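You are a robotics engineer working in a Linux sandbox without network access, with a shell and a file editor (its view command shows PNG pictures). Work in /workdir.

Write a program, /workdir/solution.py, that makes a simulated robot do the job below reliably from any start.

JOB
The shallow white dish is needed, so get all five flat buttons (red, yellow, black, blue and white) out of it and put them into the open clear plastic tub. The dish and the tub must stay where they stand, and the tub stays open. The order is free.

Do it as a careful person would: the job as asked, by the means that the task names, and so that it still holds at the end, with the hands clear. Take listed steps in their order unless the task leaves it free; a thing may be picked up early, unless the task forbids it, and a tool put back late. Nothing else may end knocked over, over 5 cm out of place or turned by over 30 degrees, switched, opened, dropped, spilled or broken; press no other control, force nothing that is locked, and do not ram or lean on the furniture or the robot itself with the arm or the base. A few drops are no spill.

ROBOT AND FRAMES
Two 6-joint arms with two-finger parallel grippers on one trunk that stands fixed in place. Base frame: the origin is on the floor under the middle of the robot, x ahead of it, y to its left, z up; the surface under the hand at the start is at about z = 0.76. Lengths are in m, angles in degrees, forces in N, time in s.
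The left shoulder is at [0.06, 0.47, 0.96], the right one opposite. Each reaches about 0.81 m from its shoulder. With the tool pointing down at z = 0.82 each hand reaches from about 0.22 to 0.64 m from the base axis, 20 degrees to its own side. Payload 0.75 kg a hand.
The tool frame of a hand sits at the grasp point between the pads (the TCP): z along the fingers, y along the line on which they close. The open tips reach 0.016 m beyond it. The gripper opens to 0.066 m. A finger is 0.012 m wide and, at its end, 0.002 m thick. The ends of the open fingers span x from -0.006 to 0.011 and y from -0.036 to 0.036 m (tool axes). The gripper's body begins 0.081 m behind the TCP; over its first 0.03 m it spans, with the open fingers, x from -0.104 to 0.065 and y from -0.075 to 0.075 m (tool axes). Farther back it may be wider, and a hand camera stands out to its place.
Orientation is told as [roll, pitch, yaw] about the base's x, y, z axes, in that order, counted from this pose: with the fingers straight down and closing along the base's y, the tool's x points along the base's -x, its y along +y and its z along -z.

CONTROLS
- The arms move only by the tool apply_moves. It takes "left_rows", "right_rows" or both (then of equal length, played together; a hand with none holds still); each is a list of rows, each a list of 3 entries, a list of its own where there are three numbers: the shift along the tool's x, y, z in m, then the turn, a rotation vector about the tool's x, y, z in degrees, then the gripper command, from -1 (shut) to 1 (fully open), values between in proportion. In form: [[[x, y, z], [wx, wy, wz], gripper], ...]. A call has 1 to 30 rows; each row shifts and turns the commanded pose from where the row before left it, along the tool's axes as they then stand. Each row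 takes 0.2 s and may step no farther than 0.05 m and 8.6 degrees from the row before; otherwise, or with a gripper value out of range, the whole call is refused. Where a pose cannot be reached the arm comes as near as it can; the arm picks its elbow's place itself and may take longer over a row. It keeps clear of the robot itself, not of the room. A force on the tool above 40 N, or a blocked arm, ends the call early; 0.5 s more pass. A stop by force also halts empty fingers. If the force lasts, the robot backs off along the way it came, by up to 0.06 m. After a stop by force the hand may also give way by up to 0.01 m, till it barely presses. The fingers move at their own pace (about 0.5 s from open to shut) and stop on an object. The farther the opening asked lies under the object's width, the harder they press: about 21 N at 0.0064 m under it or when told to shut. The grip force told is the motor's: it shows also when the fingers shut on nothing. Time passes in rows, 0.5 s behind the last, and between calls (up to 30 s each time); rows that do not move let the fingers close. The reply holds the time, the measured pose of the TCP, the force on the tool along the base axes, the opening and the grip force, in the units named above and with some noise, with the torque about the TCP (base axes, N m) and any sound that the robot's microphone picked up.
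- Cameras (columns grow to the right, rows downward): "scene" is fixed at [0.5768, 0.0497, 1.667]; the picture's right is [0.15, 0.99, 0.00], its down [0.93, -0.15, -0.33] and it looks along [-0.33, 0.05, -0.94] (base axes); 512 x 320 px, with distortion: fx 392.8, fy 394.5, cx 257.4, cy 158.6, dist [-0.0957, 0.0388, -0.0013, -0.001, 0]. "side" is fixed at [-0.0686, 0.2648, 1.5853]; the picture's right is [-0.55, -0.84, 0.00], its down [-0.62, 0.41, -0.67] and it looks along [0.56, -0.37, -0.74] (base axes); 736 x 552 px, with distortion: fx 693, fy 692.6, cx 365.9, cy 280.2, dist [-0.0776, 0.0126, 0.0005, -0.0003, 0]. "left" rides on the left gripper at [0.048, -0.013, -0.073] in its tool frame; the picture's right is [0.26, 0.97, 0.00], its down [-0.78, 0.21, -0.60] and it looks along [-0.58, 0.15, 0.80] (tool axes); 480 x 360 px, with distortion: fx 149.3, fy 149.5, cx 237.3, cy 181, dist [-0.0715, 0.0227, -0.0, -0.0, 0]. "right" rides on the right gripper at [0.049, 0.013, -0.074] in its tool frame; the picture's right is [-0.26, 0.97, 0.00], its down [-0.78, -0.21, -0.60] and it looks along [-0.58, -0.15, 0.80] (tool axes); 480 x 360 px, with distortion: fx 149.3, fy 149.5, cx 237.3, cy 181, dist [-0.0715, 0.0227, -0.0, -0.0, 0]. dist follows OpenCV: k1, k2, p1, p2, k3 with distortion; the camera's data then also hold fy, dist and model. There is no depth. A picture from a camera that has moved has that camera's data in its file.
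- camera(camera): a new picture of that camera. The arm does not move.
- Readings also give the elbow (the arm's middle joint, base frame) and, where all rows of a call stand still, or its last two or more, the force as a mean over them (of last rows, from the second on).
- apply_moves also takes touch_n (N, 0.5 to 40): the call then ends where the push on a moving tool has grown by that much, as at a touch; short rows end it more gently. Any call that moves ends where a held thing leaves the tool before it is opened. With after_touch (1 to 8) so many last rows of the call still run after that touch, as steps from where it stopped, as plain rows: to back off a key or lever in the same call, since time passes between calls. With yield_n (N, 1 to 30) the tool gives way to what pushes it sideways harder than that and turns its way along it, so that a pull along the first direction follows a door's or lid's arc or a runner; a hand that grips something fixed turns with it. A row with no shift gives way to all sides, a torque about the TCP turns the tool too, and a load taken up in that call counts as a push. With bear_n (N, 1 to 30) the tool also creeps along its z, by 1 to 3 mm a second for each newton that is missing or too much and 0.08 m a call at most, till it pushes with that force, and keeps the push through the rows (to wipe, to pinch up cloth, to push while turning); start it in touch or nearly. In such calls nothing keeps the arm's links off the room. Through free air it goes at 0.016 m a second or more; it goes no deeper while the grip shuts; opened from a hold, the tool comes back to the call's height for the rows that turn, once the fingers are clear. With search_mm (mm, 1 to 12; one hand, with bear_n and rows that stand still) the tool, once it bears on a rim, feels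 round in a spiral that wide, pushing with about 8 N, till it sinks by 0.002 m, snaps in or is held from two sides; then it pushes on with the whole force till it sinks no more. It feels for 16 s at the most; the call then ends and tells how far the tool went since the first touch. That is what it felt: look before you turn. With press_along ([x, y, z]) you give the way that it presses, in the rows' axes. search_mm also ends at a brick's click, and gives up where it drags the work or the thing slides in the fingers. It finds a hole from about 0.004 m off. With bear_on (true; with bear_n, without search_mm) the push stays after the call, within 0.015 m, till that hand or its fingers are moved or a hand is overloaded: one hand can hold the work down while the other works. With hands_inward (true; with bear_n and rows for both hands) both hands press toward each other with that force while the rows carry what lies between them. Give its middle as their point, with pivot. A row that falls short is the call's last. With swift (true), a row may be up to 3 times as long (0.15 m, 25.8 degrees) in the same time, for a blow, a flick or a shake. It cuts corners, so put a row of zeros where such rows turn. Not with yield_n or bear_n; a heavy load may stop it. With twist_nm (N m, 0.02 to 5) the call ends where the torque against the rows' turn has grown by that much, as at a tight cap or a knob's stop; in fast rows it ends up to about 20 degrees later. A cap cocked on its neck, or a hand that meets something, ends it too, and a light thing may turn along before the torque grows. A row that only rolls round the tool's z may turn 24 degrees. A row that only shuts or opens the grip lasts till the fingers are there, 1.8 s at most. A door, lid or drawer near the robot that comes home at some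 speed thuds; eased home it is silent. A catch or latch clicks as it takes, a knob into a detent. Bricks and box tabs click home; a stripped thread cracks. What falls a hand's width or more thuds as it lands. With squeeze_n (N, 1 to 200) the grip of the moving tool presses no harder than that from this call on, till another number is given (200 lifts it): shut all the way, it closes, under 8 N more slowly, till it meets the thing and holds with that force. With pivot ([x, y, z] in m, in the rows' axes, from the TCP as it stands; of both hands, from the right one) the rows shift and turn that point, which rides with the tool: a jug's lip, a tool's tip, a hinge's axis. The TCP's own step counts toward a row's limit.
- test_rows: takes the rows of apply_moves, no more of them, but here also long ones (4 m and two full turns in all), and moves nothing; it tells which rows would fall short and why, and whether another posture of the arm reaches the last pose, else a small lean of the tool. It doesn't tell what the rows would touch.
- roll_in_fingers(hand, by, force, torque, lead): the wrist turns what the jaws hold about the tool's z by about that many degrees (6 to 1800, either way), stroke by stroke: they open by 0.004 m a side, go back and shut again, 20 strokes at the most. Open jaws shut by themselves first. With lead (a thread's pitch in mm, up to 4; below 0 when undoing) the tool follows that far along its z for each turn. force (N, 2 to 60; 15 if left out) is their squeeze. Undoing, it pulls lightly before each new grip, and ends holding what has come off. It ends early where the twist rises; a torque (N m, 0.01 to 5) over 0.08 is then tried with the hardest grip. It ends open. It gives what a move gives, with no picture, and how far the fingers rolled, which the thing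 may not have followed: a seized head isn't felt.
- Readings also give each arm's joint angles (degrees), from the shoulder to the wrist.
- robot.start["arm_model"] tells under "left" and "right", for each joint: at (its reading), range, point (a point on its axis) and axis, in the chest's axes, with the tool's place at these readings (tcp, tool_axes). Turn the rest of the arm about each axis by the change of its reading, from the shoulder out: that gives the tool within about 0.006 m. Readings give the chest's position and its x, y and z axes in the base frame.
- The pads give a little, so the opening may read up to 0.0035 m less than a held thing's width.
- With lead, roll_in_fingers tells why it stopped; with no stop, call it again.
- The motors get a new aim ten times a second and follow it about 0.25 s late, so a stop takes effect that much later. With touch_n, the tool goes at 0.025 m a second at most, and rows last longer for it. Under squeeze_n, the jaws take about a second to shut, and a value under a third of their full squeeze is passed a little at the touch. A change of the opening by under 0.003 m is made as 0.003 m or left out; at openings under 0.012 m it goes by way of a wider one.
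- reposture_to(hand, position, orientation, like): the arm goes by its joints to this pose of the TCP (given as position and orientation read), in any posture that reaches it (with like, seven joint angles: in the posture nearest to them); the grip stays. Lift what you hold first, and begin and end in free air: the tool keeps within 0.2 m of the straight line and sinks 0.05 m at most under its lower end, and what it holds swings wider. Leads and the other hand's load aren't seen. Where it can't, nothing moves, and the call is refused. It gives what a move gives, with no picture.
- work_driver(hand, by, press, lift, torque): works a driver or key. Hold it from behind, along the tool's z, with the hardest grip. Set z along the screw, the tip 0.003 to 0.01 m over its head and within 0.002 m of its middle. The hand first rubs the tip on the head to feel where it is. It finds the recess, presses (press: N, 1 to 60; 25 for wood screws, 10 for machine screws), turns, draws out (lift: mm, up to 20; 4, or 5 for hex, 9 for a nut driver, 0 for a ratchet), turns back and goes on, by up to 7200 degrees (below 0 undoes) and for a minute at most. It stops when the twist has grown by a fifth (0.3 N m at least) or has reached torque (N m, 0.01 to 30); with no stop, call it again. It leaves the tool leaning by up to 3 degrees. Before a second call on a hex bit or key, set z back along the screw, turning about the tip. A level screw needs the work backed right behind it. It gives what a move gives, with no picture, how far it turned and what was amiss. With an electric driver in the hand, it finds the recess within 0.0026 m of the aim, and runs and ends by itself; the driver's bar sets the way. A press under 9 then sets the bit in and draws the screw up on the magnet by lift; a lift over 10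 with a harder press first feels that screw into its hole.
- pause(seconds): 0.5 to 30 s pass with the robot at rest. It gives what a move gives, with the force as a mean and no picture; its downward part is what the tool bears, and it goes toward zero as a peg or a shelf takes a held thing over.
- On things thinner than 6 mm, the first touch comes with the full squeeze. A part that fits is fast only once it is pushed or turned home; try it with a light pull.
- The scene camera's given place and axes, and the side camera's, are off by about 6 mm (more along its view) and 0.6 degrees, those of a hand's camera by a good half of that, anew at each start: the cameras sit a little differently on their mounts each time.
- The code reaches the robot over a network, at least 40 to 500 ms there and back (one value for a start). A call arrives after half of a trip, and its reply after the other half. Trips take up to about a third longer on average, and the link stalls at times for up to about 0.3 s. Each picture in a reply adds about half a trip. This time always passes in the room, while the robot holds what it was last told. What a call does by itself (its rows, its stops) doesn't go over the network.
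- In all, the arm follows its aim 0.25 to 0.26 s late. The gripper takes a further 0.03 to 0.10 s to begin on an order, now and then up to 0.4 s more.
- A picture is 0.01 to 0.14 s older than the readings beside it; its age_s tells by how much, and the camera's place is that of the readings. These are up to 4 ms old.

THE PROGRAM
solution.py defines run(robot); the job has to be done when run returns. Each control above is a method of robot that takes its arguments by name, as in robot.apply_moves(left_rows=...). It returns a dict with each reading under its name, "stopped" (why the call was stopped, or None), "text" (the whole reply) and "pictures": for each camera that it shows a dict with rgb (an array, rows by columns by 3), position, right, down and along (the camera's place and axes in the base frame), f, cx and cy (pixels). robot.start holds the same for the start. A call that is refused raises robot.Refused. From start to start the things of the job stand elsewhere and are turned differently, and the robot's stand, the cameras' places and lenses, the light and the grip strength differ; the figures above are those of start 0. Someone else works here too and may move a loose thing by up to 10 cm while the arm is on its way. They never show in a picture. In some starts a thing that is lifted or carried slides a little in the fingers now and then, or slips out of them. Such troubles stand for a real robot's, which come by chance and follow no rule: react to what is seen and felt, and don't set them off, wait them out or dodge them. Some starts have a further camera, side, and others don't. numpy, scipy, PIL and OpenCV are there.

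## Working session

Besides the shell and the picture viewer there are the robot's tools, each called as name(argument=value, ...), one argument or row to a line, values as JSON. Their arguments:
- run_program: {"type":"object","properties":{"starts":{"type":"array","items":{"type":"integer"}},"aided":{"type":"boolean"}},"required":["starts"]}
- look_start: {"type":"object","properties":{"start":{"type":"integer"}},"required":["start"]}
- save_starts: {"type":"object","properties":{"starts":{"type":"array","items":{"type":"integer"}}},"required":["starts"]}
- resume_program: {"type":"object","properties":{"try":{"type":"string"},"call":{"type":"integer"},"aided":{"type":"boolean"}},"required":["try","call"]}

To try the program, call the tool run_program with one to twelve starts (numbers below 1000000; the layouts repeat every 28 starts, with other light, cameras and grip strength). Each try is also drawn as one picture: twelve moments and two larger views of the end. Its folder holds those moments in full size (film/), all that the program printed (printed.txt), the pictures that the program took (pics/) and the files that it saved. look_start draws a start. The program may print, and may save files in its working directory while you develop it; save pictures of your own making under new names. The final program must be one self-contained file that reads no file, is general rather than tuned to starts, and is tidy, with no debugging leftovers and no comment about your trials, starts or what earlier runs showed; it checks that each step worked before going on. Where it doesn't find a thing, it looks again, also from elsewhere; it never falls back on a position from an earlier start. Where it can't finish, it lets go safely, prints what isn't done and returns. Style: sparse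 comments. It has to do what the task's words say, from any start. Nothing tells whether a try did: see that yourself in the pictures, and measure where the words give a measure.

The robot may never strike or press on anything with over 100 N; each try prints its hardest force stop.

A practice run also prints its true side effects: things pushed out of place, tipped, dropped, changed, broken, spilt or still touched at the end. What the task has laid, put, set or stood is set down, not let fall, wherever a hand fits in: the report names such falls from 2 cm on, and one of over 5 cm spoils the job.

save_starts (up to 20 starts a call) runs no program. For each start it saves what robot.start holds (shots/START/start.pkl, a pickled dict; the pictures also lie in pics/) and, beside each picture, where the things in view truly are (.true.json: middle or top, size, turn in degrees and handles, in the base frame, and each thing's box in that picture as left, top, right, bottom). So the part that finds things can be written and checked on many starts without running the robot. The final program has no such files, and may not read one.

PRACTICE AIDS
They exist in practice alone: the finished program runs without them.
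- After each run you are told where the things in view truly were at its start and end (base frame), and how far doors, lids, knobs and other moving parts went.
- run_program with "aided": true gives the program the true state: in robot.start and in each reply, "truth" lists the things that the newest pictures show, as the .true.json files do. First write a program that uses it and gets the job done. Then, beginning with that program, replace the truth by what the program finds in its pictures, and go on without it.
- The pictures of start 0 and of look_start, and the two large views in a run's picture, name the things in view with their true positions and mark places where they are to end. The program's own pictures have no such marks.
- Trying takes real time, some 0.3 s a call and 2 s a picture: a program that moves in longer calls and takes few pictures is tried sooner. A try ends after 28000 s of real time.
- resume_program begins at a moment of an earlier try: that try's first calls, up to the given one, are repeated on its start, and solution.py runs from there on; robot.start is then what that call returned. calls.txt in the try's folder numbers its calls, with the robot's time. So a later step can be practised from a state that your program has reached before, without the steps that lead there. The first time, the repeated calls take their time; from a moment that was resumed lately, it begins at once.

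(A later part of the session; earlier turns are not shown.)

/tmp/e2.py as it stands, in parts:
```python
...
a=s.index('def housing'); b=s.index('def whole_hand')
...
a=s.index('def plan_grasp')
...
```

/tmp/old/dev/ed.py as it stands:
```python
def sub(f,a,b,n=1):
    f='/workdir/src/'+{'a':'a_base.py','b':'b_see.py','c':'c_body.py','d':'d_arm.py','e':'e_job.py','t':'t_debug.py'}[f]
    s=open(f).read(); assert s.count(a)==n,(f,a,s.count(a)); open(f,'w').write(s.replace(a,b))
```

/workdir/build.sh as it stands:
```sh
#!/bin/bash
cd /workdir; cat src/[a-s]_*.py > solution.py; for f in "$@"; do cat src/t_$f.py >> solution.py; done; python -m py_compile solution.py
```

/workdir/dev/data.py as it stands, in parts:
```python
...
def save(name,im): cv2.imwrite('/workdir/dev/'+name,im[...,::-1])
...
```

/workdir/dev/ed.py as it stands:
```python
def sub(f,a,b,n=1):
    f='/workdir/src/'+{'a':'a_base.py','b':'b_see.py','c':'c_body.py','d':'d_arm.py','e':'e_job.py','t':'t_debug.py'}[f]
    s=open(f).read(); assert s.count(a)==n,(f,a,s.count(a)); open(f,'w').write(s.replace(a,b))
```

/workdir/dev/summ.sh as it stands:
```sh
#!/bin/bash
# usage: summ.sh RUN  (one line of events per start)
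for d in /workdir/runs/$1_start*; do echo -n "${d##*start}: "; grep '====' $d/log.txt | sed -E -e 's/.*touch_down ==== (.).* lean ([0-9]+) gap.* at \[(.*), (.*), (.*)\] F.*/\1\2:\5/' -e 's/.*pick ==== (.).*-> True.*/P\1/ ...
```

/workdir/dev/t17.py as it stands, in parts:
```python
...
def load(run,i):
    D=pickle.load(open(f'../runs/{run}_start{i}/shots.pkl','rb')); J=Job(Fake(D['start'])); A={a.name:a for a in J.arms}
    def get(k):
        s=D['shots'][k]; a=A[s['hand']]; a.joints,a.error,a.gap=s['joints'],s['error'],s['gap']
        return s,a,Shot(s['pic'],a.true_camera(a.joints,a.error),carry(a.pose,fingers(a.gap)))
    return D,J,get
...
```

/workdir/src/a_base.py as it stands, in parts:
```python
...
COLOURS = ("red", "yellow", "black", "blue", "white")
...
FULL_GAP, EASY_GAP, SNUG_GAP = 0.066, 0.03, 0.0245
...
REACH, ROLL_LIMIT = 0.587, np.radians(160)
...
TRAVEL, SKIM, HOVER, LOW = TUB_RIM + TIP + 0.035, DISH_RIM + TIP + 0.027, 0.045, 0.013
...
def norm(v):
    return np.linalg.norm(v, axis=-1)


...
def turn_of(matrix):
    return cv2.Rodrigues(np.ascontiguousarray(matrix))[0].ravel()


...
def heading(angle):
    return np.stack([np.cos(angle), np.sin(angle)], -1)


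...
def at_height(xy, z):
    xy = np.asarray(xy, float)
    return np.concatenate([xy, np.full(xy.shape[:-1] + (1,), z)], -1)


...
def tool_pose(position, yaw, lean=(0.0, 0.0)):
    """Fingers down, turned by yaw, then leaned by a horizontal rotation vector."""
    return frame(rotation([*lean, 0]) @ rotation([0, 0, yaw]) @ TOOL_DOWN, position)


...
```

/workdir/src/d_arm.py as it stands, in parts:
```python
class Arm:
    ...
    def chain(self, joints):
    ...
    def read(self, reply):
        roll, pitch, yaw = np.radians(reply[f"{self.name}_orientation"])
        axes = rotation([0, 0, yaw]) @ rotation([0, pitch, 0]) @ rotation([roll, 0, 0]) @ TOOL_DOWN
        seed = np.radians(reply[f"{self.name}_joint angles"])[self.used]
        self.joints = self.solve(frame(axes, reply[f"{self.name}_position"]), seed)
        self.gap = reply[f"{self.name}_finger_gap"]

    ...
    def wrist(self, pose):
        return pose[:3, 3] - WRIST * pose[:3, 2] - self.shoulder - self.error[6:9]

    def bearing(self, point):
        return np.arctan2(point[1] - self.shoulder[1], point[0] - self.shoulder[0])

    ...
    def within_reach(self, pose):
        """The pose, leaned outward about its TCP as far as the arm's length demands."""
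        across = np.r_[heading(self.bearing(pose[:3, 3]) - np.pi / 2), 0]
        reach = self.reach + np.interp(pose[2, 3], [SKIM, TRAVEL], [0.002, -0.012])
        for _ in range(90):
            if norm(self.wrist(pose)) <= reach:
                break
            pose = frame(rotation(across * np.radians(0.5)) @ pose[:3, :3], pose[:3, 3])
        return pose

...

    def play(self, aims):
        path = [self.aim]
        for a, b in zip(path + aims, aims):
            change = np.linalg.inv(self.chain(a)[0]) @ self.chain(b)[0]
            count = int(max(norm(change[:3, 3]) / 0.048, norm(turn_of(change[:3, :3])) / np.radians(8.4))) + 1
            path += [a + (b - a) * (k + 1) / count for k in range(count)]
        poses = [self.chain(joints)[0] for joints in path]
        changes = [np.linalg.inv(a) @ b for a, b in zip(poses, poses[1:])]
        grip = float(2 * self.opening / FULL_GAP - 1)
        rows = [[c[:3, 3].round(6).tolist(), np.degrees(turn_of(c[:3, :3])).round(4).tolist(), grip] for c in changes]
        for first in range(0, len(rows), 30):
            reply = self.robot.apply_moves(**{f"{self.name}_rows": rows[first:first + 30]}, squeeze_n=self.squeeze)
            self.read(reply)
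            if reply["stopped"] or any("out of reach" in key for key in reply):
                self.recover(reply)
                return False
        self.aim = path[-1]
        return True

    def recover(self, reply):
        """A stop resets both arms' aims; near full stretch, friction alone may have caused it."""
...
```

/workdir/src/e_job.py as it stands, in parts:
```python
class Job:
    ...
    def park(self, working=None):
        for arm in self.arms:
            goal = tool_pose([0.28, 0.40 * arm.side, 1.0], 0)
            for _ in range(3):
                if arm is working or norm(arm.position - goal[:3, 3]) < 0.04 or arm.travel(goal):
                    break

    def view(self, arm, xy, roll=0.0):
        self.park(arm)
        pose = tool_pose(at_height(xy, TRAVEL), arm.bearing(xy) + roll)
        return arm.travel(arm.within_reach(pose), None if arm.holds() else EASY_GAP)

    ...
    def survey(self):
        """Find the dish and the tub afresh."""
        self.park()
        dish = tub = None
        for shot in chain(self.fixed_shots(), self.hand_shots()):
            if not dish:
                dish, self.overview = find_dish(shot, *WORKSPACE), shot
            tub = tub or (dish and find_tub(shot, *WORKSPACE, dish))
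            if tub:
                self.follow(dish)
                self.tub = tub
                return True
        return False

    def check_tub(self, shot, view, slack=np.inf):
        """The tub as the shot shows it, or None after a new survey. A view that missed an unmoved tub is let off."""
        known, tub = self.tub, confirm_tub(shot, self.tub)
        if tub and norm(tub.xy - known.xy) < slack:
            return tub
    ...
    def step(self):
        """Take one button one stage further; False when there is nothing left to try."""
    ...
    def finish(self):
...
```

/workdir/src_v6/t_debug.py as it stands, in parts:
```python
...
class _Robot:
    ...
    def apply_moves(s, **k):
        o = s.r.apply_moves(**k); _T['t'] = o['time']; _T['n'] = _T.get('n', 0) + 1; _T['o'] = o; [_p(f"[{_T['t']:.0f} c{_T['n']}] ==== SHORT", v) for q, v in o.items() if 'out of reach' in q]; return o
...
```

```bash
cd /workdir; for f in $(grep -l 'left the tool' runs/0{10,11,13,14,15,19,24,26,28,30,31}_start*/log.txt); do echo "== $f"; grep -B12 'left the tool' $f | grep -E 'grip|left the tool|touch_down' | cut -c1-200; done
```

```text
== runs/010_start1/log.txt
[319 c171] grip r gap 36.0 at [301.6, 42.6, 776.1] 0.0 F [-2.6, -7.3, 7.9] {'rows': 6, 'bear_n': 2} 
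[321 c172] grip r gap 20.2 at [301.4, 43.6, 776.1] 32.6 F [9.8, 19.9, 9.9] {} 
[330 c178] move r to [377.5, -109.7, 810.0] yaw 41 lean 0 err [-1.7, -1.2, 1.5] rot [0.1, -0.1, 0.3] gap 0.0 F [3.3, 5.2, 0.5]  stopped in row 9 (right hand): the held thing left the tool; the command
== runs/011_start0/log.txt
[348 c193] grip r gap 35.8 at [307.6, 143.6, 777.2] 0.0 F [-6.8, -20.0, 9.3] {'rows': 6, 'bear_n': 2} 
[348 c194] touch_down True at [-1.0, -2.0, 0.2] F [6.7, 18.7, -2.5]
[350 c195] grip r gap 20.3 at [307.1, 142.1, 777.4] 21.1 F [10.1, 27.4, -0.4] {} 
[351 c196] move r to [307.1, 142.1, 825.0] yaw 60 lean 20 err [-1.0, -2.0, -14.4] rot [-0.5, 0.1, 0.2] gap 0.0 F [7.2, 20.1, 0.6]  stopped in row 3 (right hand): the held thing left the tool; the comm
[637 c354] grip r gap 37.0 at [314.5, 50.6, 777.4] 2.4 F [-2.6, -4.7, 9.7] {'rows': 6, 'bear_n': 2} 
[638 c355] touch_down True at [-1.6, 2.7, 0.3] F [-5.7, -18.8, 1.3]
[639 c356] grip r gap 20.3 at [314.5, 50.8, 777.7] 21.3 F [-5.1, -18.9, 0.1] {} 
[640 c357] move r to [314.5, 50.8, 825.0] yaw -37 lean 20 err [0.5, 1.0, -36.8] rot [0.4, -0.2, 0.0] gap 0.0 F [-2.5, -7.3, 4.0]  stopped in row 2 (right hand): the held thing left the tool; the comma
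[776 c430] grip r gap 36.0 at [326.3, 34.1, 778.0] 0.7 F [-5.9, -15.4, 8.9] {'rows': 6, 'bear_n': 2} 
[777 c431] touch_down True at [-1.4, 1.1, 1.1] F [2.6, 5.6, -1.2]
[779 c432] grip r gap 20.3 at [325.9, 33.6, 777.9] 21.0 F [3.4, 12.7, 0.2] {} 
[780 c433] move r to [325.9, 33.6, 825.0] yaw -8 lean 30 err [-0.3, -0.0, -9.0] rot [0.3, 0.0, -0.1] gap 0.0 F [-0.3, -4.1, -0.1]  stopped in row 3 (right hand): the held thing left the tool; the comm
== runs/011_start7/log.txt
[247 c127] grip l gap 28.2 at [408.6, 139.1, 782.2] 0.0 F [-5.7, 5.3, 9.5] {'rows': 6, 'bear_n': 2} 
[248 c128] touch_down True at [-1.6, -0.3, 2.3] F [8.3, -7.4, -1.0]
[249 c129] grip l gap 20.5 at [408.3, 138.5, 782.5] 20.0 F [6.3, -5.2, 0.7] {} 
[257 c133] move l to [307.6, -34.7, 810.0] yaw -36 lean 0 err [-2.2, -2.7, 11.0] rot [-0.1, -0.1, -0.2] gap 0.0 F [-3.7, 7.0, -2.0]  stopped in row 9 (left hand): the held thing left the tool; the com
== runs/011_start9/log.txt
[275 c145] grip l gap 27.9 at [453.6, 48.3, 781.1] 0.0 F [-14.7, 14.5, 7.2] {'rows': 6, 'bear_n': 2} 
[276 c146] touch_down True at [4.7, -1.9, 0.2] F [7.4, -7.9, -0.8]
[278 c147] grip l gap 20.3 at [453.7, 48.1, 781.3] 24.2 F [0.0, 0.3, 0.1] {} 
[286 c151] move l to [296.0, 0.0, 780.0] yaw -83 lean 0 err [-0.4, 1.3, -1.6] rot [0.4, 0.2, -0.2] gap 0.0 F [-1.7, 2.7, 0.5]  stopped in row 4 (left hand): the held thing left the tool; the commanded
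== runs/013_start9/log.txt
[180 c108] touch_down ==== True lean 5 gap 27 at [1.2, -2.5, 1.6] F [-6.2, 6.4, -0.6]
[182 c109] grip l gap 19.4 at [406.7, 43.4, 783.7] 23.7 F [-4.5, 5.4, 0.6] {} 
[187 c111] move l to [296.0, 0.0, 825.0] yaw -83 lean 0 err [69.1, 24.7, 0.6] rot [-1.7, -2.2, 36.8] gap 0.0 F [-5.1, 8.0, -1.6]  stopped in row 5 (left hand): the held thing left the tool; the comman
[300 c179] touch_down ==== True lean 15 gap 30 at [-0.2, -0.8, 0.4] F [-9.9, 10.0, 0.0]
[301 c180] grip l gap 20.3 at [452.4, 43.9, 781.9] 24.4 F [-10.3, 10.9, 0.3] {} 
[308 c182] move l to [296.0, 0.0, 825.0] yaw -83 lean 0 err [-0.7, 2.1, -4.3] rot [0.4, 0.2, -0.1] gap 0.0 F [-2.3, 5.6, -1.5]  stopped in row 9 (left hand): the held thing left the tool; the commande
[390 c232] touch_down ==== True lean 10 gap 36 at [-0.6, 1.4, -1.7] F [1.3, -0.7, 0.1]
[392 c233] grip l gap 20.3 at [430.5, 55.3, 778.9] 23.5 F [16.1, -15.2, 1.7] {} 
[401 c235] move l to [296.0, 0.0, 825.0] yaw -83 lean 0 err [-1.3, 1.1, -3.6] rot [0.5, 0.2, -0.0] gap 0.0 F [-3.5, 6.6, -1.2]  stopped in row 21 (left hand): the held thing left the tool; the command
[855 c497] touch_down ==== True lean 0 gap 36 at [-1.1, 2.2, -0.2] F [2.6, -5.1, 3.8]
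[857 c498] grip l gap 20.3 at [298.1, 47.1, 775.8] 24.7 F [0.7, -1.0, 0.8] {} 
[863 c500] move l to [298.0, -22.0, 825.0] yaw -75 lean 0 err [-2.0, 2.3, -2.9] rot [0.3, 0.2, -0.0] gap 0.0 F [-1.4, 5.9, -0.8]  stopped in row 5 (left hand): the held thing left the tool; the comman
== runs/014_start13/log.txt
[40 c29] touch_down ==== True lean 0 gap 28 at [0.4, 1.2, -2.3] F [-3.6, 0.8, 8.6]
[41 c30] grip l gap 20.0 at [400.9, 168.0, 777.4] 33.3 F [0.3, 0.0, 6.9] 
[43 c31] move l to [400.9, 168.0, 825.0] yaw -52 lean 0 err [1.5, -2.0, -0.9] rot [0.2, 0.4, -0.0] gap 0.0 F [6.7, -6.4, 1.1] ==== FAIL stopped in row 6 (left hand): the held thing left the tool; the 
[69 c51] touch_down ==== True lean 0 gap 28 at [-2.9, 2.2, -3.9] F [-1.3, 3.0, 6.9]
[70 c52] grip l gap 18.9 at [387.1, 137.6, 776.5] 33.3 F [-0.7, 2.8, 5.6] 
[79 c56] move l to [280.0, 400.0, 1000.0] yaw 0 lean 0 err [6.9, -316.4, -42.9] rot [-8.0, -8.5, -45.1] gap 0.0 F [-3.8, 5.6, -3.0] ==== FAIL stopped in row 6 (left hand): the held thing left the tool
== runs/015_start13/log.txt
[42 c31] touch_down ==== True lean 0 gap 28 at [-0.6, 0.1, -2.1] F [-10.7, 9.2, 7.0]
[43 c32] grip l gap 20.0 at [399.8, 165.5, 778.1] 32.7 F [0.0, -0.3, 8.1] 
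[49 c34] move l to [290.8, -98.2, 927.0] yaw -72 lean 18 err [1.4, 1.6, -0.7] rot [0.1, -0.5, 0.3] gap 0.0 F [6.2, -14.3, 4.3] ==== FAIL stopped in row 12 (left hand): the held thing left the tool; th
== runs/015_start16/log.txt
[179 c101] touch_down ==== True lean 20 gap 25 at [0.0, 0.7, 1.3] F [-1.7, 2.2, 8.3]
[180 c102] grip l gap 19.8 at [265.6, 41.7, 779.4] 21.6 F [0.3, 1.7, 8.1] 
[182 c103] move l to [265.6, 41.7, 825.0] yaw -52 lean 20 err [0.9, -3.1, -26.0] rot [-0.8, -0.1, -0.3] gap 0.0 F [2.9, -7.2, 1.0] ==== FAIL stopped in row 3 (left hand): the held thing left the tool;
[396 c228] touch_down ==== True lean 10 gap 24 at [-0.2, -0.0, -0.0] F [0.8, 0.9, 5.4]
[398 c229] grip l gap 20.4 at [389.1, 92.0, 781.0] 21.9 F [-6.3, 8.0, 4.0] 
[408 c233] move l to [380.7, -32.6, 802.7] yaw 2 lean 1 err [-1.9, 0.4, 0.7] rot [-0.1, -0.0, 0.2] gap 0.0 F [14.6, -23.7, 3.9] ==== FAIL stopped in row 11 (left hand): the held thing left the tool; t
== runs/024_start115/log.txt
[175 c112] touch_down ==== True lean 10 gap 24 at [-0.6, -3.0, -0.1] F [-3.5, -4.2, 6.1]
[176 c113] grip r gap 20.4 at [385.4, 13.8, 781.3] 28.1 F [-12.5, -19.3, 4.7] 
[181 c115] move r to [316.9, -165.3, 927.0] yaw 75 lean 0 err [42.2, 110.2, 0.9] rot [4.3, -4.7, -27.6] gap 0.0 F [3.7, 4.3, 2.1] ==== FAIL stopped in row 6 (right hand): the held thing left the tool;
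== runs/026_start162/log.txt
[255 c133] touch_down ==== True lean 5 gap 24 at [0.6, -1.7, 0.1] F [-1.1, -4.4, 7.6]
[257 c134] grip r gap 20.7 at [241.3, 7.8, 776.7] 21.2 F [-2.8, -6.5, 5.7] 
[266 c136] move r to [370.4, -139.9, 927.0] yaw -30 lean 0 err [-10.1, 10.3, 0.8] rot [0.3, 0.9, 13.8] gap 0.0 F [-2.9, -3.4, -2.0] ==== FAIL stopped in row 28 (right hand): the held thing left the to
== runs/028_start182/log.txt
[139 c81] touch_down ==== True lean 0 gap 35 at [0.1, -1.7, -3.1] F [2.4, 6.1, 9.5]
[140 c82] grip r gap 20.3 at [305.6, 34.7, 772.9] 30.6 F [-2.6, -7.3, 7.9] 
[146 c84] move r to [423.8, -59.3, 927.0] yaw 75 lean 0 err [-1.7, -0.5, -6.9] rot [-0.3, 0.9, 0.5] gap 0.0 F [3.1, 2.5, 0.8] ==== FAIL stopped in row 8 (right hand): the held thing left the tool; the
[249 c139] touch_down ==== True lean 30 gap 24 at [-0.2, -0.8, -0.2] F [0.7, 1.7, 5.3]
[251 c140] grip r gap 20.3 at [361.7, 30.1, 778.0] 31.1 F [-4.0, -8.7, 5.6] 
[258 c142] move r to [423.9, -59.3, 927.0] yaw 75 lean 0 err [-12.1, 18.5, 3.8] rot [-0.2, -5.9, -17.0] gap 0.0 F [4.9, 4.9, 2.4] ==== FAIL stopped in row 14 (right hand): the held thing left the tool
[364 c205] touch_down ==== True lean 5 gap 24 at [0.9, -0.7, -0.5] F [-11.0, -19.7, 4.6]
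[366 c206] grip r gap 20.3 at [307.3, 32.4, 775.9] 31.7 F [-4.2, -5.7, 7.0] 
[371 c208] move r to [423.8, -59.3, 927.0] yaw 75 lean 0 err [-0.8, 0.2, -0.1] rot [0.5, 0.3, 0.4] gap 0.0 F [-0.5, -1.2, -0.4] ==== FAIL stopped in row 10 (right hand): the held thing left the tool; 
== runs/030_start7/log.txt
[203 c130] touch_down ==== True lean 30 gap 25 at [-1.4, -0.6, 2.5] F [-18.7, 20.8, 2.9]
[205 c131] grip l gap 20.5 at [382.7, -14.9, 780.6] 20.3 F [-5.7, 6.9, 3.7] 
[211 c133] move l to [324.0, -48.3, 927.0] yaw -38 lean 7 err [60.7, 32.5, 2.2] rot [-23.3, -8.2, -93.6] gap 0.0 F [-7.6, 7.4, -2.6] ==== FAIL stopped in row 5 (left hand): the held thing left the too
== runs/031_start19/log.txt
[219 c135] touch_down ==== True lean 30 gap 25 at [3.0, 1.7, -0.0] F [1.6, 6.0, 3.4]
[221 c136] grip r gap 20.5 at [410.7, -65.0, 778.1] 21.1 F [-8.5, -11.5, 4.0] 
[230 c138] move r to [450.8, -95.5, 927.0] yaw 124 lean 0 err [1.6, 0.5, 3.7] rot [0.3, -0.3, -0.2] gap 0.0 F [1.7, 1.8, 0.8] ==== FAIL stopped in row 28 (right hand): the held thing left the tool; th
```

```bash
cd /workdir/dev; cat t39.py | head -50; echo ------; cat t38.py | head -50; echo -----; cat wave_top.py; cat cur.py | head -20
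```

```text
from t17 import *
D,J,get=load('030',10); ims=[]
for k in (30,31,32):
    s,a,shot=get(k); print(k,[np.round(t['centre'],3).tolist() for t in tr(s['truth'],'button')]); ims.append(label(s['pic']['rgb'],k))
save('v.png',tile(ims,3))
------
from lib import *
import geo,sys,time
res={}
for i in range(int(sys.argv[1]),28,4):
    st=pickle.load(open(f'../shots/{i}/start.pkl','rb')); T=geo.truth(i)
    J=Job(Fake(st))
    dish=Thing(DISH,np.array(T['button dish']['centre'][:2]),DISH_RIM); tub=Thing(TUB,np.array(T['plastic tub']['centre'][:2]),TUB_RIM,np.radians(T['plastic tub']['yaw']))
    pts,nor=TUB.outline(7)
    for d in (-0.003,0,0.003,0.006,0.014):
        for xy in tub.xy+turned(pts+d*nor,tub.yaw):
            if dish.distance(xy)<0.005: continue
            t0=time.time(); P=[p for p in (plan_grasp(a,xy,dish,tub,[]) for a in J.arms) if p]
            if P:
                p=max(P,key=lambda p:p[0]); h=carry(p[1],whole_hand(.033)); o=carry(over(p[1],HOVER,tub),whole_hand(.033))
                res.setdefault(d,[]).append([1,p[0],np.degrees(norm(yaw_and_lean(p[1])[1])),1000*clear_of_tub(h,tub,TUB_TAPER),1000*clear_of_tub(o,tub),1000*clear_of_tub(h+[0,0,LOW],tub,TUB_TAPER),time.time()-t0])
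            else: res.setdefault(d,[]).append([0]+[np.nan]*6)
for k,v in res.items(): print(k,np.nanmean(v,0).round(2),np.nanmin(v,0).round(1))
-----


SQUEEZE = 8
def run(robot):
    s = robot.start
    h = min(("left", "right"), key=lambda n: s[n + "_position"][2])
    r, p, y = np.radians(s[h + "_orientation"])
    R = rotation([0, 0, y]) @ rotation([0, p, 0]) @ rotation([r, 0, 0]) @ TOOL_DOWN
    out = []
    def go(rows, **k):
        o = robot.apply_moves(**{h + "_rows": rows}, **k)
        out.append(f"{o['time'] - s['time']:.0f}s:{o[h + '_finger_gap'] * 1000:.1f}")
        return o
    Z = [0, 0, 0]
    o = go([[Z, Z, -1]] * 3, **({"squeeze_n": SQUEEZE} if SQUEEZE else {}))
    up, home = R.T @ [0, 0, 1], R.T @ [-0.6, 0.8 * (1 if h == "left" else -1), 0]
    go([[[0, 0, -d], Z, -1] for d in (0.004, 0.004, 0.02, 0.02, 0)])
    o = go([[(up * 0.03 + home * 0.005).tolist(), Z, -1]] * 4, squeeze_n=4)
    for i in range(22):
        go([[(home * 0.012 * (-1) ** i).tolist(), Z, -1]] * 6)
    print(h, SQUEEZE, o[h + "_grasp_force"], *out)
"""Move the five buttons from the shallow dish into the clear tub, one at a time."""

from dataclasses import dataclass
from itertools import chain

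import cv2
import numpy as np
from scipy import ndimage
from scipy.optimize import least_squares

COLOURS = ("red", "yellow", "black", "blue", "white")
TABLE = 0.76
BUTTON_RADIUS, BUTTON_HEIGHT = 0.0102, 0.004
DISH_RADIUS, DISH_FLAT, DISH_FLOOR, DISH_RIM = 0.058, 0.044, TABLE + 0.004, TABLE + 0.022
TUB_FLOOR, TUB_RIM, TUB_TAPER = TABLE + 0.005, TABLE + 0.116, 0.085
PLATFORM_FRONT, PLATFORM_TOP = 0.19, 0.83

TIP, PAD, WRIST = 0.016, 0.0025, 0.2
FULL_GAP, EASY_GAP, SNUG_GAP = 0.066, 0.03, 0.0245
REACH, ROLL_LIMIT = 0.587, np.radians(160)
```

```bash
cd /workdir/dev; cat > t40.py <<'EOF'
import pickle,sys,glob,numpy as np,cv2
from PIL import Image
rows=[]
for run,s in [a.split(':') for a in sys.argv[1:]]:
    D=pickle.load(open(f'../runs/{run}_start{s}/shots.pkl','rb')); ims=[]
    for k,sh in enumerate(D['shots']):
        if 0.017<sh['gap']<0.023:
            im=sh['pic']['rgb']; cx=205 if sh['hand']=='right' else 270
            cx={'right':240,'left':240}[sh['hand']]
            c=cv2.resize(np.ascontiguousarray(im[150:215,cx-40:cx+40]),None,fx=2.2,fy=2.2,interpolation=cv2.INTER_CUBIC)
            c=np.uint8(255*(c/255.)**0.6)
            cv2.putText(c,f"{s} {sh['hand'][0]} c{sh['n']}",(2,12),0,0.4,(0,255,0),1); ims.append(c)
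    ims=ims[:7]
    if ims: rows.append(np.hstack(ims+[np.zeros_like(ims[0])]*(7-len(ims))))
Image.fromarray(np.vstack(rows)).save('v.png')
EOF
python t40.py 046:182 046:115 046:212 046:148 046:162 046:14 046:208
```

```text
(no output)
```

View /workdir/dev/v.png

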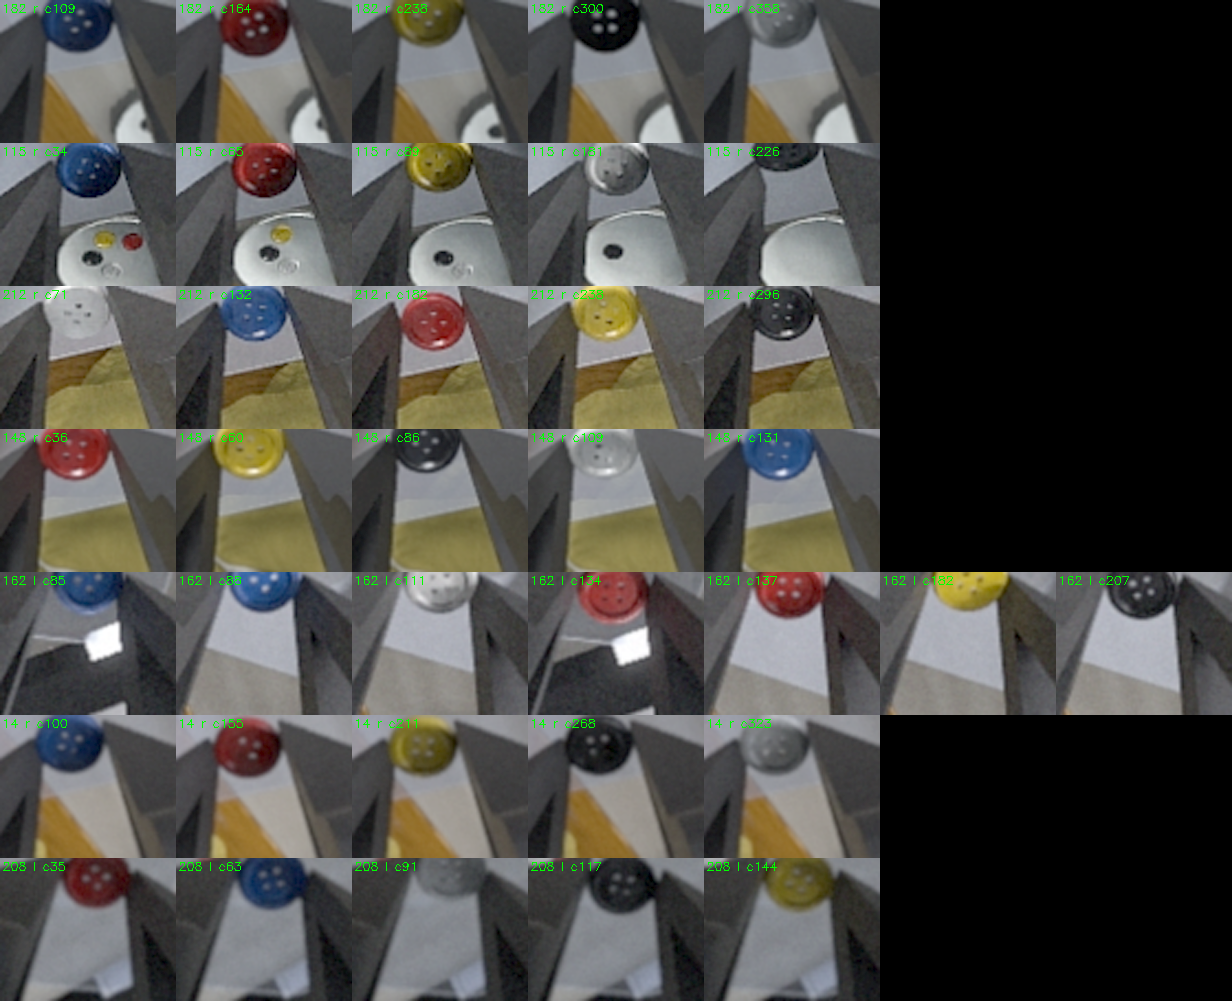

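```bash
cd /workdir; cp -r src src_v7g; cp src_v6/[a-e]_*.py src/; cd dev; cat > f1.py <<'EOF'
from ed import sub
sub('a','REACH, ROLL_LIMIT = 0.587, np.radians(160)','REACH, VIEW_REACH, ROLL_LIMIT, LEAN_LIMIT = 0.587, 0.69, np.radians(160), np.radians(45)')
sub('d','''        for _ in range(90):
            if norm(self.wrist(pose)) <= reach:
                break
            pose =''','''        while norm(self.wrist(pose)) > reach and -pose[2, 2] > np.cos(LEAN_LIMIT):
            pose =''')
sub('d','''    def play(self, aims):
        path = [self.aim]
        for a, b in zip(path + aims, aims):
            change = np.linalg.inv(self.chain(a)[0]) @ self.chain(b)[0]
            count = int(max(norm(change[:3, 3]) / 0.048, norm(turn_of(change[:3, :3])) / np.radians(8.4))) + 1
            path += [a + (b - a) * (k + 1) / count for k in range(count)]
        poses = [self.chain(joints)[0] for joints in path]
        changes = [np.linalg.inv(a) @ b for a, b in zip(poses, poses[1:])]
        grip = float(2 * self.opening / FULL_GAP - 1)
        rows = [[c[:3, 3].round(6).tolist(), np.degrees(turn_of(c[:3, :3])).round(4).tolist(), grip] for c in changes]
        for first in range(0, len(rows), 30):
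            reply = self.robot.apply_moves(**{f"{self.name}_rows": rows[first:first + 30]})
            self.read(reply)
            if reply["stopped"] or any("out of reach" in key for key in reply):
                self.recover(reply)
                return False
        self.aim = path[-1]
        return True
''','''    def rows(self, begin, end):
        """The rows that lead from one aim to another."""
        change = np.linalg.inv(self.chain(begin)[0]) @ self.chain(end)[0]
        shift, turn = change[:3, 3], np.degrees(turn_of(change[:3, :3]))
        if norm(shift) > 0.048 or norm(turn) > 8.4:
            middle = (begin + end) / 2
            return self.rows(begin, middle) + self.rows(middle, end)
        return [[shift.round(6).tolist(), turn.round(4).tolist(), float(2 * self.opening / FULL_GAP - 1)]]

    def play(self, aims):
        rows = [row for begin, end in zip([self.aim, *aims], aims) for row in self.rows(begin, end)]
        for first in range(0, len(rows), 30):
            reply = self.robot.apply_moves(**{f"{self.name}_rows": rows[first:first + 30]})
            self.read(reply)
            if reply["stopped"] or any("out of reach" in key for key in reply):
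                self.recover(reply)
                return False
        self.aim = aims[-1]
        return True
''')
sub('e','''        pose = tool_pose(at_height(xy, TRAVEL), arm.bearing(xy) + roll)
''','''        beyond = max(norm(xy - arm.shoulder[:2]) - VIEW_REACH, 0) * heading(arm.bearing(xy))
        pose = tool_pose(at_height(xy - beyond, TRAVEL), arm.bearing(xy) + roll)
''')
sub('e','''        self.park()
        left = [colour for colour in COLOURS if colour not in self.done or colour in self.lying]
        print(f"Not done: no {', '.join(left)} button confirmed in the tub." if left else "All buttons are in the tub.")

    def run(self):
        most, idle = 0, 0
        while idle < 12:
            try:
                if not (self.survey() and self.step()):
                    break
            except self.robot.Refused as refusal:
                print(f"A move was refused: {refusal}")
            most, idle = (len(self.done), 0) if len(self.done) > most else (most, idle + 1)
        self.finish()
''','''        self.park()

    def work(self):
        most, idle = 0, 0
        while idle < 12 and self.survey() and self.step():
            most, idle = (len(self.done), 0) if len(self.done) > most else (most, idle + 1)

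    def run(self):
        for stage in (self.work, self.finish):
            try:
                stage()
            except self.robot.Refused as refusal:
                print(f"A move was refused: {refusal}")
        left = [colour for colour in COLOURS if colour not in self.done or colour in self.lying]
        print(f"Not done: no {', '.join(left)} button confirmed in the tub." if left else "All buttons are in the tub.")
''')
EOF
python f1.py; cd ..; ./build.sh debug; cat dev/lib.py | head -40; cat dev/t8.py
```

```text
import sys,glob,os
src=''.join(open(f).read() for f in sorted(glob.glob('/workdir/src/[a-s]_*.py')))
open('/workdir/dev/cur.py','w').write(src)
from cur import *
from data import *
np.set_printoptions(suppress=True,precision=2,linewidth=190)
class Fake:
    def __init__(s,start): s.start=start
def tr(truth,name): return [t for t in truth if t['name']==name]
def hidden(a,joints,gap):
    pose=a.true_pose(joints,a.error); out=[]
    for s in(-1,1):
        out.append(carry(pose,[[x*w,s*(gap/2+y),z] for z,w,t in((TIP,.006,.002),(-.05,.024,.028)) for x in(-1,1) for y in(0,t)]))
    return out
from lib import *
import geo,time
ang=np.radians(-90+72*np.arange(5)); L=logs(); ims=[]
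for i in range(28):
    st=pickle.load(open(f'../shots/{i}/start.pkl','rb')); J=Job(Fake(st)); T=geo.truth(i)
    J.dish=dish=Thing(DISH,np.array(T['button dish']['centre'][:2]),DISH_RIM); J.tub=tub=Thing(TUB,np.array(T['plastic tub']['centre'][:2]),TUB_RIM,np.radians(T['plastic tub']['yaw']))
    msg=f"{i} {dish.xy} {tub.xy} falls "+' '.join(f"{plan_release(a,tub)[1]*1000:.0f}" for a in J.arms); t0=time.time()
    J.lying={c:Thing(BUTTON,dish.xy+.0232*heading(x),.766,colour=c) for c,x in zip(COLOURS,ang)}
    while J.lying:
        ch=J.choose()
        if ch is None: msg+=' none'; break
        p=J.plan(*ch); msg+=f" {ch[0].name[0]}{p[0]:.1f}/{np.degrees(norm(yaw_and_lean(p[1])[1])):.0f}/{p[2]*1000:.0f}"; del J.lying[ch[1]]
    t1=time.time()
    p=L[i]['log'][0]['pic'] if i in L else None
    if p is None:
        import cur
        old=cur.bare_table; cur.bare_table=lambda s,pl,d: np.minimum(pl[...,0]-.265,.51-pl[...,0])
    else: J.overview=Shot(p,camera_pose(p))
    xy=J.handover_spot()
    if p is None: cur.bare_table=old
    if xy is not None:
        msg+=f" | {'' if p else '~'}spot {np.round(xy*1000)} tub {tub.distance(xy)*1000:.0f} dish {dish.distance(xy)*1000:.0f} "
        for a in J.arms:
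            q=plan_grasp(a,xy,dish,tub,[]); msg+=f" {a.name[0]}{q[0]:.1f}/{np.degrees(norm(yaw_and_lean(q[1])[1])):.0f}/{clear_of_tub(carry(q[1],whole_hand(q[2])),tub)*1000:.0f}"
    print(msg,f"{t1-t0:.1f}s {time.time()-t1:.1f}s")
```

run_program(
  starts=[19,182,115,212,162,148,9,205,13,16],
  aided=true,
)

```text
start 19: the program ran to its end; ended at 548 s after 326 calls; force stops 0; side effects: none; picture: runs/047_start19/film.png
truly, at the start (base frame, m): button middle [0.48, 0.177, 0.766], turned -90.0 degrees; plastic tub middle [0.454, -0.102, 0.818], turned -57.0 degrees; button middle [0.458, 0.193, 0.766], turned -90.0 degrees; button middle [0.502, 0.193, 0.766], turned -90.0 degrees; button middle [0.466, 0.219, 0.766], turned -90.0 degrees; button middle [0.494, 0.219, 0.766], turned -90.0 degrees; button dish middle [0.48, 0.2, 0.772], turned -90.0 degrees
truly, at the end (base frame, m): button middle [0.483, -0.093, 0.769], turned -62.0 degrees; plastic tub middle [0.455, -0.101, 0.818], turned -57.0 degrees; button middle [0.458, -0.098, 0.773], turned -159.0 degrees; button middle [0.479, -0.07, 0.766], turned 71.0 degrees; button middle [0.466, -0.092, 0.766], turned 114.0 degrees; button middle [0.462, -0.097, 0.769], turned -91.0 degrees; button dish middle [0.489, 0.192, 0.772], turned -90.0 degrees; wrist strap middle [0.626, -0.28, 0.762]
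All buttons are in the tub.

start 182: the program ran to its end; ended at 445 s after 248 calls; force stops 0; side effects: none; picture: runs/047_start182/film.png
truly, at the start (base frame, m): button middle [0.43, 0.127, 0.766], turned -90.0 degrees; plastic tub middle [0.416, -0.081, 0.818], turned 164.0 degrees; button middle [0.408, 0.143, 0.766], turned -90.0 degrees; button middle [0.452, 0.143, 0.766], turned -90.0 degrees; button middle [0.416, 0.169, 0.766], turned -90.0 degrees; button middle [0.444, 0.169, 0.766], turned -90.0 degrees; button dish middle [0.43, 0.15, 0.772], turned -90.0 degrees; threaded needle middle [0.541, -0.003, 0.76], turned -9.0 degrees; sewing thread middle [0.585, -0.168, 0.76]
truly, at the end (base frame, m): button middle [0.437, 0.007, 0.769], turned -94.0 degrees; plastic tub middle [0.427, -0.007, 0.818], turned 162.0 degrees; button middle [0.436, -0.013, 0.766], turned 146.0 degrees; button middle [0.457, 0.003, 0.766], turned -138.0 degrees; button middle [0.428, 0.015, 0.766], turned 170.0 degrees; button middle [0.434, 0.007, 0.773], turned -48.0 degrees; button dish middle [0.437, 0.143, 0.772], turned -90.0 degrees; wrist strap middle [0.576, -0.33, 0.762]; charging cable plug middle [0.625, -0.348, 0.763], turned -54.0 degrees; power bank middle [0.661, -0.415, 0.772], turned -101.0 degrees
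Move cut short: stopped in row 7 (right hand): the held thing left the tool.
All buttons are in the tub.

start 115: the program ran to its end; ended at 310 s after 183 calls; force stops 0; side effects: none; picture: runs/047_start115/film.png
truly, at the start (base frame, m): button middle [0.38, -0.023, 0.766], turned -90.0 degrees; plastic tub middle [0.318, -0.183, 0.818], turned -14.0 degrees; button middle [0.358, -0.007, 0.766], turned -90.0 degrees; button middle [0.402, -0.007, 0.766], turned -90.0 degrees; button middle [0.366, 0.019, 0.766], turned -90.0 degrees; button middle [0.394, 0.019, 0.766], turned -90.0 degrees; button dish middle [0.38, 0.0, 0.772], turned -90.0 degrees; threaded needle middle [0.49, -0.153, 0.76], turned -9.0 degrees; sewing thread middle [0.535, -0.318, 0.76]; pair of shorts middle [0.617, -0.096, 0.766], its own corners [[0.539, 0.037, 0.761], [0.525, 0.041, 0.761], [0.555, -0.321, 0.762], [0.505, -0.198, 0.762]], 56% lying open
truly, at the end (base frame, m): button middle [0.32, -0.168, 0.769], turned -79.0 degrees; plastic tub middle [0.319, -0.182, 0.818], turned -14.0 degrees; button middle [0.323, -0.167, 0.766], turned -120.0 degrees; button middle [0.322, -0.167, 0.773], turned -154.0 degrees; button middle [0.323, -0.169, 0.78], turned 61.0 degrees; button middle [0.322, -0.168, 0.777], turned -43.0 degrees; wrist strap middle [0.526, -0.48, 0.762]; sewing thread middle [0.535, -0.318, 0.76]; charging cable plug middle [0.575, -0.498, 0.763], turned -54.0 degrees; threaded needle middle [0.49, -0.153, 0.76], turned -9.0 degrees; power bank middle [0.611, -0.565, 0.772], turned -101.0 degrees; handwritten list middle [0.644, 0.427, 0.76], its own corners [[0.517, 0.441, 0.76], [0.588, 0.312, 0.76], [0.772, 0.412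, 0.76], [0.701, 0.542, 0.76]], 100% lying open
All buttons are in the tub.

start 212: the program ran to its end; ended at 382 s after 244 calls; force stops 0; side effects: none; picture: runs/047_start212/film.png
truly, at the start (base frame, m): button middle [0.38, 0.077, 0.766], turned -90.0 degrees; plastic tub middle [0.366, -0.107, 0.818], turned 92.0 degrees; button middle [0.358, 0.093, 0.766], turned -90.0 degrees; button middle [0.402, 0.093, 0.766], turned -90.0 degrees; button middle [0.366, 0.119, 0.766], turned -90.0 degrees; button middle [0.394, 0.119, 0.766], turned -90.0 degrees; button dish middle [0.38, 0.1, 0.772], turned -90.0 degrees; sewing thread middle [0.535, -0.218, 0.76]
truly, at the end (base frame, m): button middle [0.385, -0.108, 0.78], turned 4.0 degrees; plastic tub middle [0.367, -0.107, 0.818], turned 92.0 degrees; button middle [0.379, -0.103, 0.769], turned 19.0 degrees; button middle [0.385, -0.11, 0.776], turned 13.0 degrees; button middle [0.378, -0.103, 0.766], turned -30.0 degrees; button middle [0.383, -0.104, 0.773], turned -161.0 degrees; wrist strap middle [0.526, -0.38, 0.762]; charging cable plug middle [0.575, -0.398, 0.763], turned -54.0 degrees; sewing thread middle [0.535, -0.218, 0.76]; button dish middle [0.384, 0.094, 0.772], turned -90.0 degrees; power bank middle [0.611, -0.465, 0.772], turned -101.0 degrees
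All buttons are in the tub.

start 162: the program ran to its end; ended at 881 s after 478 calls; force stops 0; side effects: none; picture: runs/047_start162/film.png
truly, at the start (base frame, m): button middle [0.38, 0.127, 0.766], turned -90.0 degrees; plastic tub middle [0.356, -0.131, 0.818], turned 60.0 degrees; button middle [0.358, 0.143, 0.766], turned -90.0 degrees; button middle [0.402, 0.143, 0.766], turned -90.0 degrees; button middle [0.366, 0.169, 0.766], turned -90.0 degrees; button middle [0.394, 0.169, 0.766], turned -90.0 degrees; button dish middle [0.38, 0.15, 0.772], turned -90.0 degrees; threaded needle middle [0.491, -0.003, 0.76], turned -9.0 degrees; sewing thread middle [0.535, -0.168, 0.76]
truly, at the end (base frame, m): button middle [0.355, -0.151, 0.769], turned -56.0 degrees; plastic tub middle [0.356, -0.131, 0.818], turned 60.0 degrees; button middle [0.371, -0.135, 0.773], turned -135.0 degrees; wrist strap middle [0.526, -0.33, 0.762]; button dish middle [0.381, 0.135, 0.774], turned -93.0 degrees; charging cable plug middle [0.575, -0.348, 0.763], turned -54.0 degrees; power bank middle [0.611, -0.415, 0.772], turned -101.0 degrees; sewing thread middle [0.535, -0.168, 0.76]
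Not done: no blue button confirmed in the tub.

start 148: the program ran to its end; ended at 211 s after 139 calls; force stops 0; side effects: none; picture: runs/047_start148/film.png
truly, at the start (base frame, m): button middle [0.38, -0.023, 0.766], turned -90.0 degrees; plastic tub middle [0.414, -0.219, 0.818], turned -81.0 degrees; button middle [0.358, -0.007, 0.766], turned -90.0 degrees; button middle [0.402, -0.007, 0.766], turned -90.0 degrees; button middle [0.366, 0.019, 0.766], turned -90.0 degrees; button middle [0.394, 0.019, 0.766], turned -90.0 degrees; button dish middle [0.38, 0.0, 0.772], turned -90.0 degrees; sewing thread middle [0.535, -0.318, 0.76]; pair of shorts middle [0.617, -0.096, 0.766], its own corners [[0.539, 0.037, 0.761], [0.525, 0.041, 0.761], [0.555, -0.321, 0.762], [0.505, -0.198, 0.762]], 56% lying open
truly, at the end (base frame, m): button middle [0.428, -0.215, 0.769], turned -133.0 degrees; plastic tub middle [0.414, -0.219, 0.818], turned -81.0 degrees; button middle [0.429, -0.218, 0.766], turned 161.0 degrees; button middle [0.428, -0.216, 0.78], turned -72.0 degrees; button middle [0.428, -0.215, 0.773], turned -47.0 degrees; button middle [0.426, -0.219, 0.777], turned -154.0 degrees; wrist strap middle [0.526, -0.48, 0.762]; sewing thread middle [0.535, -0.318, 0.76]; charging cable plug middle [0.575, -0.498, 0.763], turned -54.0 degrees; power bank middle [0.611, -0.565, 0.772], turned -101.0 degrees; handwritten list middle [0.644, 0.427, 0.76], its own corners [[0.517, 0.441, 0.76], [0.588, 0.312, 0.76], [0.772, 0.412, 0.76], [0.701, 0.542, 0.76]], 100% lying open
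All buttons are in the tub.

start 9: the program ran to its end; ended at 1021 s after 660 calls; force stops 0; side effects: none; picture: runs/047_start9/film.png
truly, at the start (base frame, m): button middle [0.43, 0.027, 0.766], turned -90.0 degrees; plastic tub middle [0.442, -0.102, 0.818], turned -52.0 degrees; button middle [0.408, 0.043, 0.766], turned -90.0 degrees; button middle [0.452, 0.043, 0.766], turned -90.0 degrees; button middle [0.416, 0.069, 0.766], turned -90.0 degrees; button middle [0.444, 0.069, 0.766], turned -90.0 degrees; button dish middle [0.43, 0.05, 0.772], turned -90.0 degrees
truly, at the end (base frame, m): button middle [0.458, -0.09, 0.773], turned 94.0 degrees; plastic tub middle [0.442, -0.102, 0.818], turned -52.0 degrees; button middle [0.456, -0.095, 0.769], turned 18.0 degrees; button middle [0.451, -0.074, 0.768], turned 94.0 degrees; button middle [0.422, 0.07, 0.775], turned -151.0 degrees; wrist strap middle [0.576, -0.43, 0.762]; sewing thread middle [0.585, -0.268, 0.76]; charging cable plug middle [0.625, -0.448, 0.763], turned -54.0 degrees
Move cut short: stopped in row 11 (right hand): the held thing left the tool.
Move cut short: stopped in row 5 (left hand): the held thing left the tool.
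Not done: no blue button confirmed in the tub.

start 205: the program ran to its end; ended at 550 s after 351 calls; force stops 0; side effects: none; picture: runs/047_start205/film.png
truly, at the start (base frame, m): button middle [0.43, 0.027, 0.766], turned -90.0 degrees; plastic tub middle [0.442, -0.102, 0.818], turned -52.0 degrees; button middle [0.408, 0.043, 0.766], turned -90.0 degrees; button middle [0.452, 0.043, 0.766], turned -90.0 degrees; button middle [0.416, 0.069, 0.766], turned -90.0 degrees; button middle [0.444, 0.069, 0.766], turned -90.0 degrees; button dish middle [0.43, 0.05, 0.772], turned -90.0 degrees; threaded needle middle [0.54, -0.103, 0.76], turned -9.0 degrees; sewing thread middle [0.585, -0.268, 0.76]
truly, at the end (base frame, m): button middle [0.453, -0.092, 0.777], turned 110.0 degrees; plastic tub middle [0.441, -0.102, 0.818], turned -52.0 degrees; button middle [0.453, -0.088, 0.773], turned 179.0 degrees; button middle [0.456, -0.088, 0.78], turned -166.0 degrees; button middle [0.452, -0.093, 0.769], turned 86.0 degrees; button middle [0.454, -0.093, 0.766], turned -154.0 degrees; wrist strap middle [0.576, -0.43, 0.762]; sewing thread middle [0.585, -0.268, 0.76]; charging cable plug middle [0.625, -0.448, 0.763], turned -54.0 degrees; button dish middle [0.43, 0.044, 0.772], turned -89.0 degrees
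All buttons are in the tub.

start 13: the program ran to its end; ended at 206 s after 141 calls; force stops 0; side effects: none; picture: runs/047_start13/film.png
truly, at the start (base frame, m): button middle [0.43, 0.127, 0.766], turned -90.0 degrees; plastic tub middle [0.306, -0.101, 0.818], turned -71.0 degrees; button middle [0.408, 0.143, 0.766], turned -90.0 degrees; button middle [0.452, 0.143, 0.766], turned -90.0 degrees; button middle [0.416, 0.169, 0.766], turned -90.0 degrees; button middle [0.444, 0.169, 0.766], turned -90.0 degrees; button dish middle [0.43, 0.15, 0.772], turned -90.0 degrees; threaded needle middle [0.541, -0.003, 0.76], turned -9.0 degrees; sewing thread middle [0.585, -0.168, 0.76]
truly, at the end (base frame, m): button middle [0.298, -0.085, 0.769], turned -45.0 degrees; plastic tub middle [0.306, -0.101, 0.818], turned -71.0 degrees; button middle [0.312, -0.104, 0.768], turned -155.0 degrees; button middle [0.323, -0.084, 0.768], turned -99.0 degrees; button middle [0.301, -0.087, 0.766], turned 159.0 degrees; button middle [0.283, -0.1, 0.769], turned -43.0 degrees; button dish middle [0.435, 0.144, 0.772], turned -90.0 degrees; wrist strap middle [0.576, -0.33, 0.762]; charging cable plug middle [0.625, -0.348, 0.763], turned -54.0 degrees; power bank middle [0.661, -0.415, 0.772], turned -101.0 degrees
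All buttons are in the tub.

start 16: the program ran to its end; ended at 572 s after 344 calls; force stops 0; side effects: none; picture: runs/047_start16/film.png
truly, at the start (base frame, m): button middle [0.38, 0.077, 0.766], turned -90.0 degrees; plastic tub middle [0.366, -0.107, 0.818], turned 92.0 degrees; button middle [0.358, 0.093, 0.766], turned -90.0 degrees; button middle [0.402, 0.093, 0.766], turned -90.0 degrees; button middle [0.366, 0.119, 0.766], turned -90.0 degrees; button middle [0.394, 0.119, 0.766], turned -90.0 degrees; button dish middle [0.38, 0.1, 0.772], turned -90.0 degrees; threaded needle middle [0.491, -0.053, 0.76], turned -9.0 degrees; sewing thread middle [0.535, -0.218, 0.76]
truly, at the end (base frame, m): button middle [0.381, -0.106, 0.777], turned 8.0 degrees; plastic tub middle [0.366, -0.108, 0.818], turned 92.0 degrees; button middle [0.38, -0.102, 0.773], turned 111.0 degrees; button middle [0.396, -0.128, 0.766], turned 67.0 degrees; button middle [0.381, -0.107, 0.766], turned 70.0 degrees; button middle [0.382, -0.109, 0.769], turned -163.0 degrees; wrist strap middle [0.526, -0.38, 0.762]; sewing thread middle [0.535, -0.218, 0.76]; power bank middle [0.611, -0.465, 0.772], turned -101.0 degrees; button dish middle [0.387, 0.094, 0.772], turned -90.0 degrees
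Move cut short: stopped in row 9 (right hand): the held thing left the tool.
All buttons are in the tub.
```

```bash
cd /workdir; dev/summ.sh 047 | grep -E '^(162|9|19|182|16):'
```

```text
16: tub(366,-107) dish(380,100) search cl T0:0.9 Pl T0:0.2 dish(382,97) S cr T0:-0.4 Pr D T0:0.1 Pl T0:0.3 dish(384,96) S T0:-0.3 Pr D T0:0.0 Pl T0:0.3 S T0:0.1 Pr D T0:-0.1 Pl T0:1.0 dish(385,94) S T0:0.0 Pr D T0:0.3 Pl T0:0.3 dish(387,94) S T0:0.0 HELD Pr SLIP D search HELD HELD MISSr-yellow T15:-0.1 HELD Pr D 
162: tub(356,-131) dish(380,150) search cl T0:1.3 MISSl-blue dish(378,150) T0:5.3 MISSl-red dish(373,144) T0:3.3 Pl T0:-1.8 dish(380,141) S cr T0:-5.5 Pr D T5:0.3 Pl T0:-2.1 S T0:-0.0 Pr D DISMISS-blue MISSl-blue search T0:-1.3 Pl T0:-1.7 dish(379,139) S T0:-0.3 Pr D T0:-0.3 Pl T0:-1.4 dish(381,135) S T0:-0.2 Pr D search 
182: tub(416,-81) dish(430,150) search cl T0:-4.2 Pl T0:-0.5 dish(432,147) S tub(425,-4) cr T10:-1.8 Pr SLIP D search DISMISS-white MISSl-white search T0:-0.3 Pl dish(434,146) D DISMISS-white MISSl-white search T0:-0.3 Pl tub(426,-6) D T15:-0.5 Pl dish(436,145) D T0:-0.1 Pl dish(437,143) D 
19: tub(454,-102) dish(480,200) search cl T0:1.5 Pl T0:-0.6 dish(485,195) S cr DISMISS-blue HELD MISSr-blue search T5:0.7 Pr D T0:0.0 Pl T0:-0.7 dish(487,194) S T0:0.1 Pr D T0:0.2 Pl T0:-0.5 dish(487,192) S T10:0.1 Pr D T0:-0.0 Pl T0:-0.6 S T5:0.2 Pr D T0:-0.5 Pl T0:-0.5 dish(489,192) S T0:0.1 Pr D 
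9: tub(442,-102) dish(430,50) search cl T0:2.0 MISSl-blue dish(437,42) T0:2.6 HELD Pl HELD NOSET T0:-0.6 HELD dish(434,37) S cr T0:-0.1 Pr D MISSl-blue T10:-0.5 Pl T0:0.8 S T0:0.3 Pr D T15:-0.4 Pl T0:-0.3 dish(436,34) S T0:0.1 Pr SLIP D T30:0.4 Pl SLIP S search T20:-0.2 Pl T0:1.8 S T0:0.0 HELD Pr D DISMISS-blue MISSl-blue search DISMISS-blue MISSr-blue search DISMISS-blue MISSl-blue search DISMISS-blue MISSr-blue search DISMISS-blue MISSl-blue search DISMISS-blue MISSr-blue search DISMISS-blue MISSl-blue search DISMISS-blue MISSr-blue search DISMISS-blue MISSl-blue search DISMISS-blue MISSr-blue search DISMISS-blue MISSl-blue search DISMISS-blue MISSr-blue 
```

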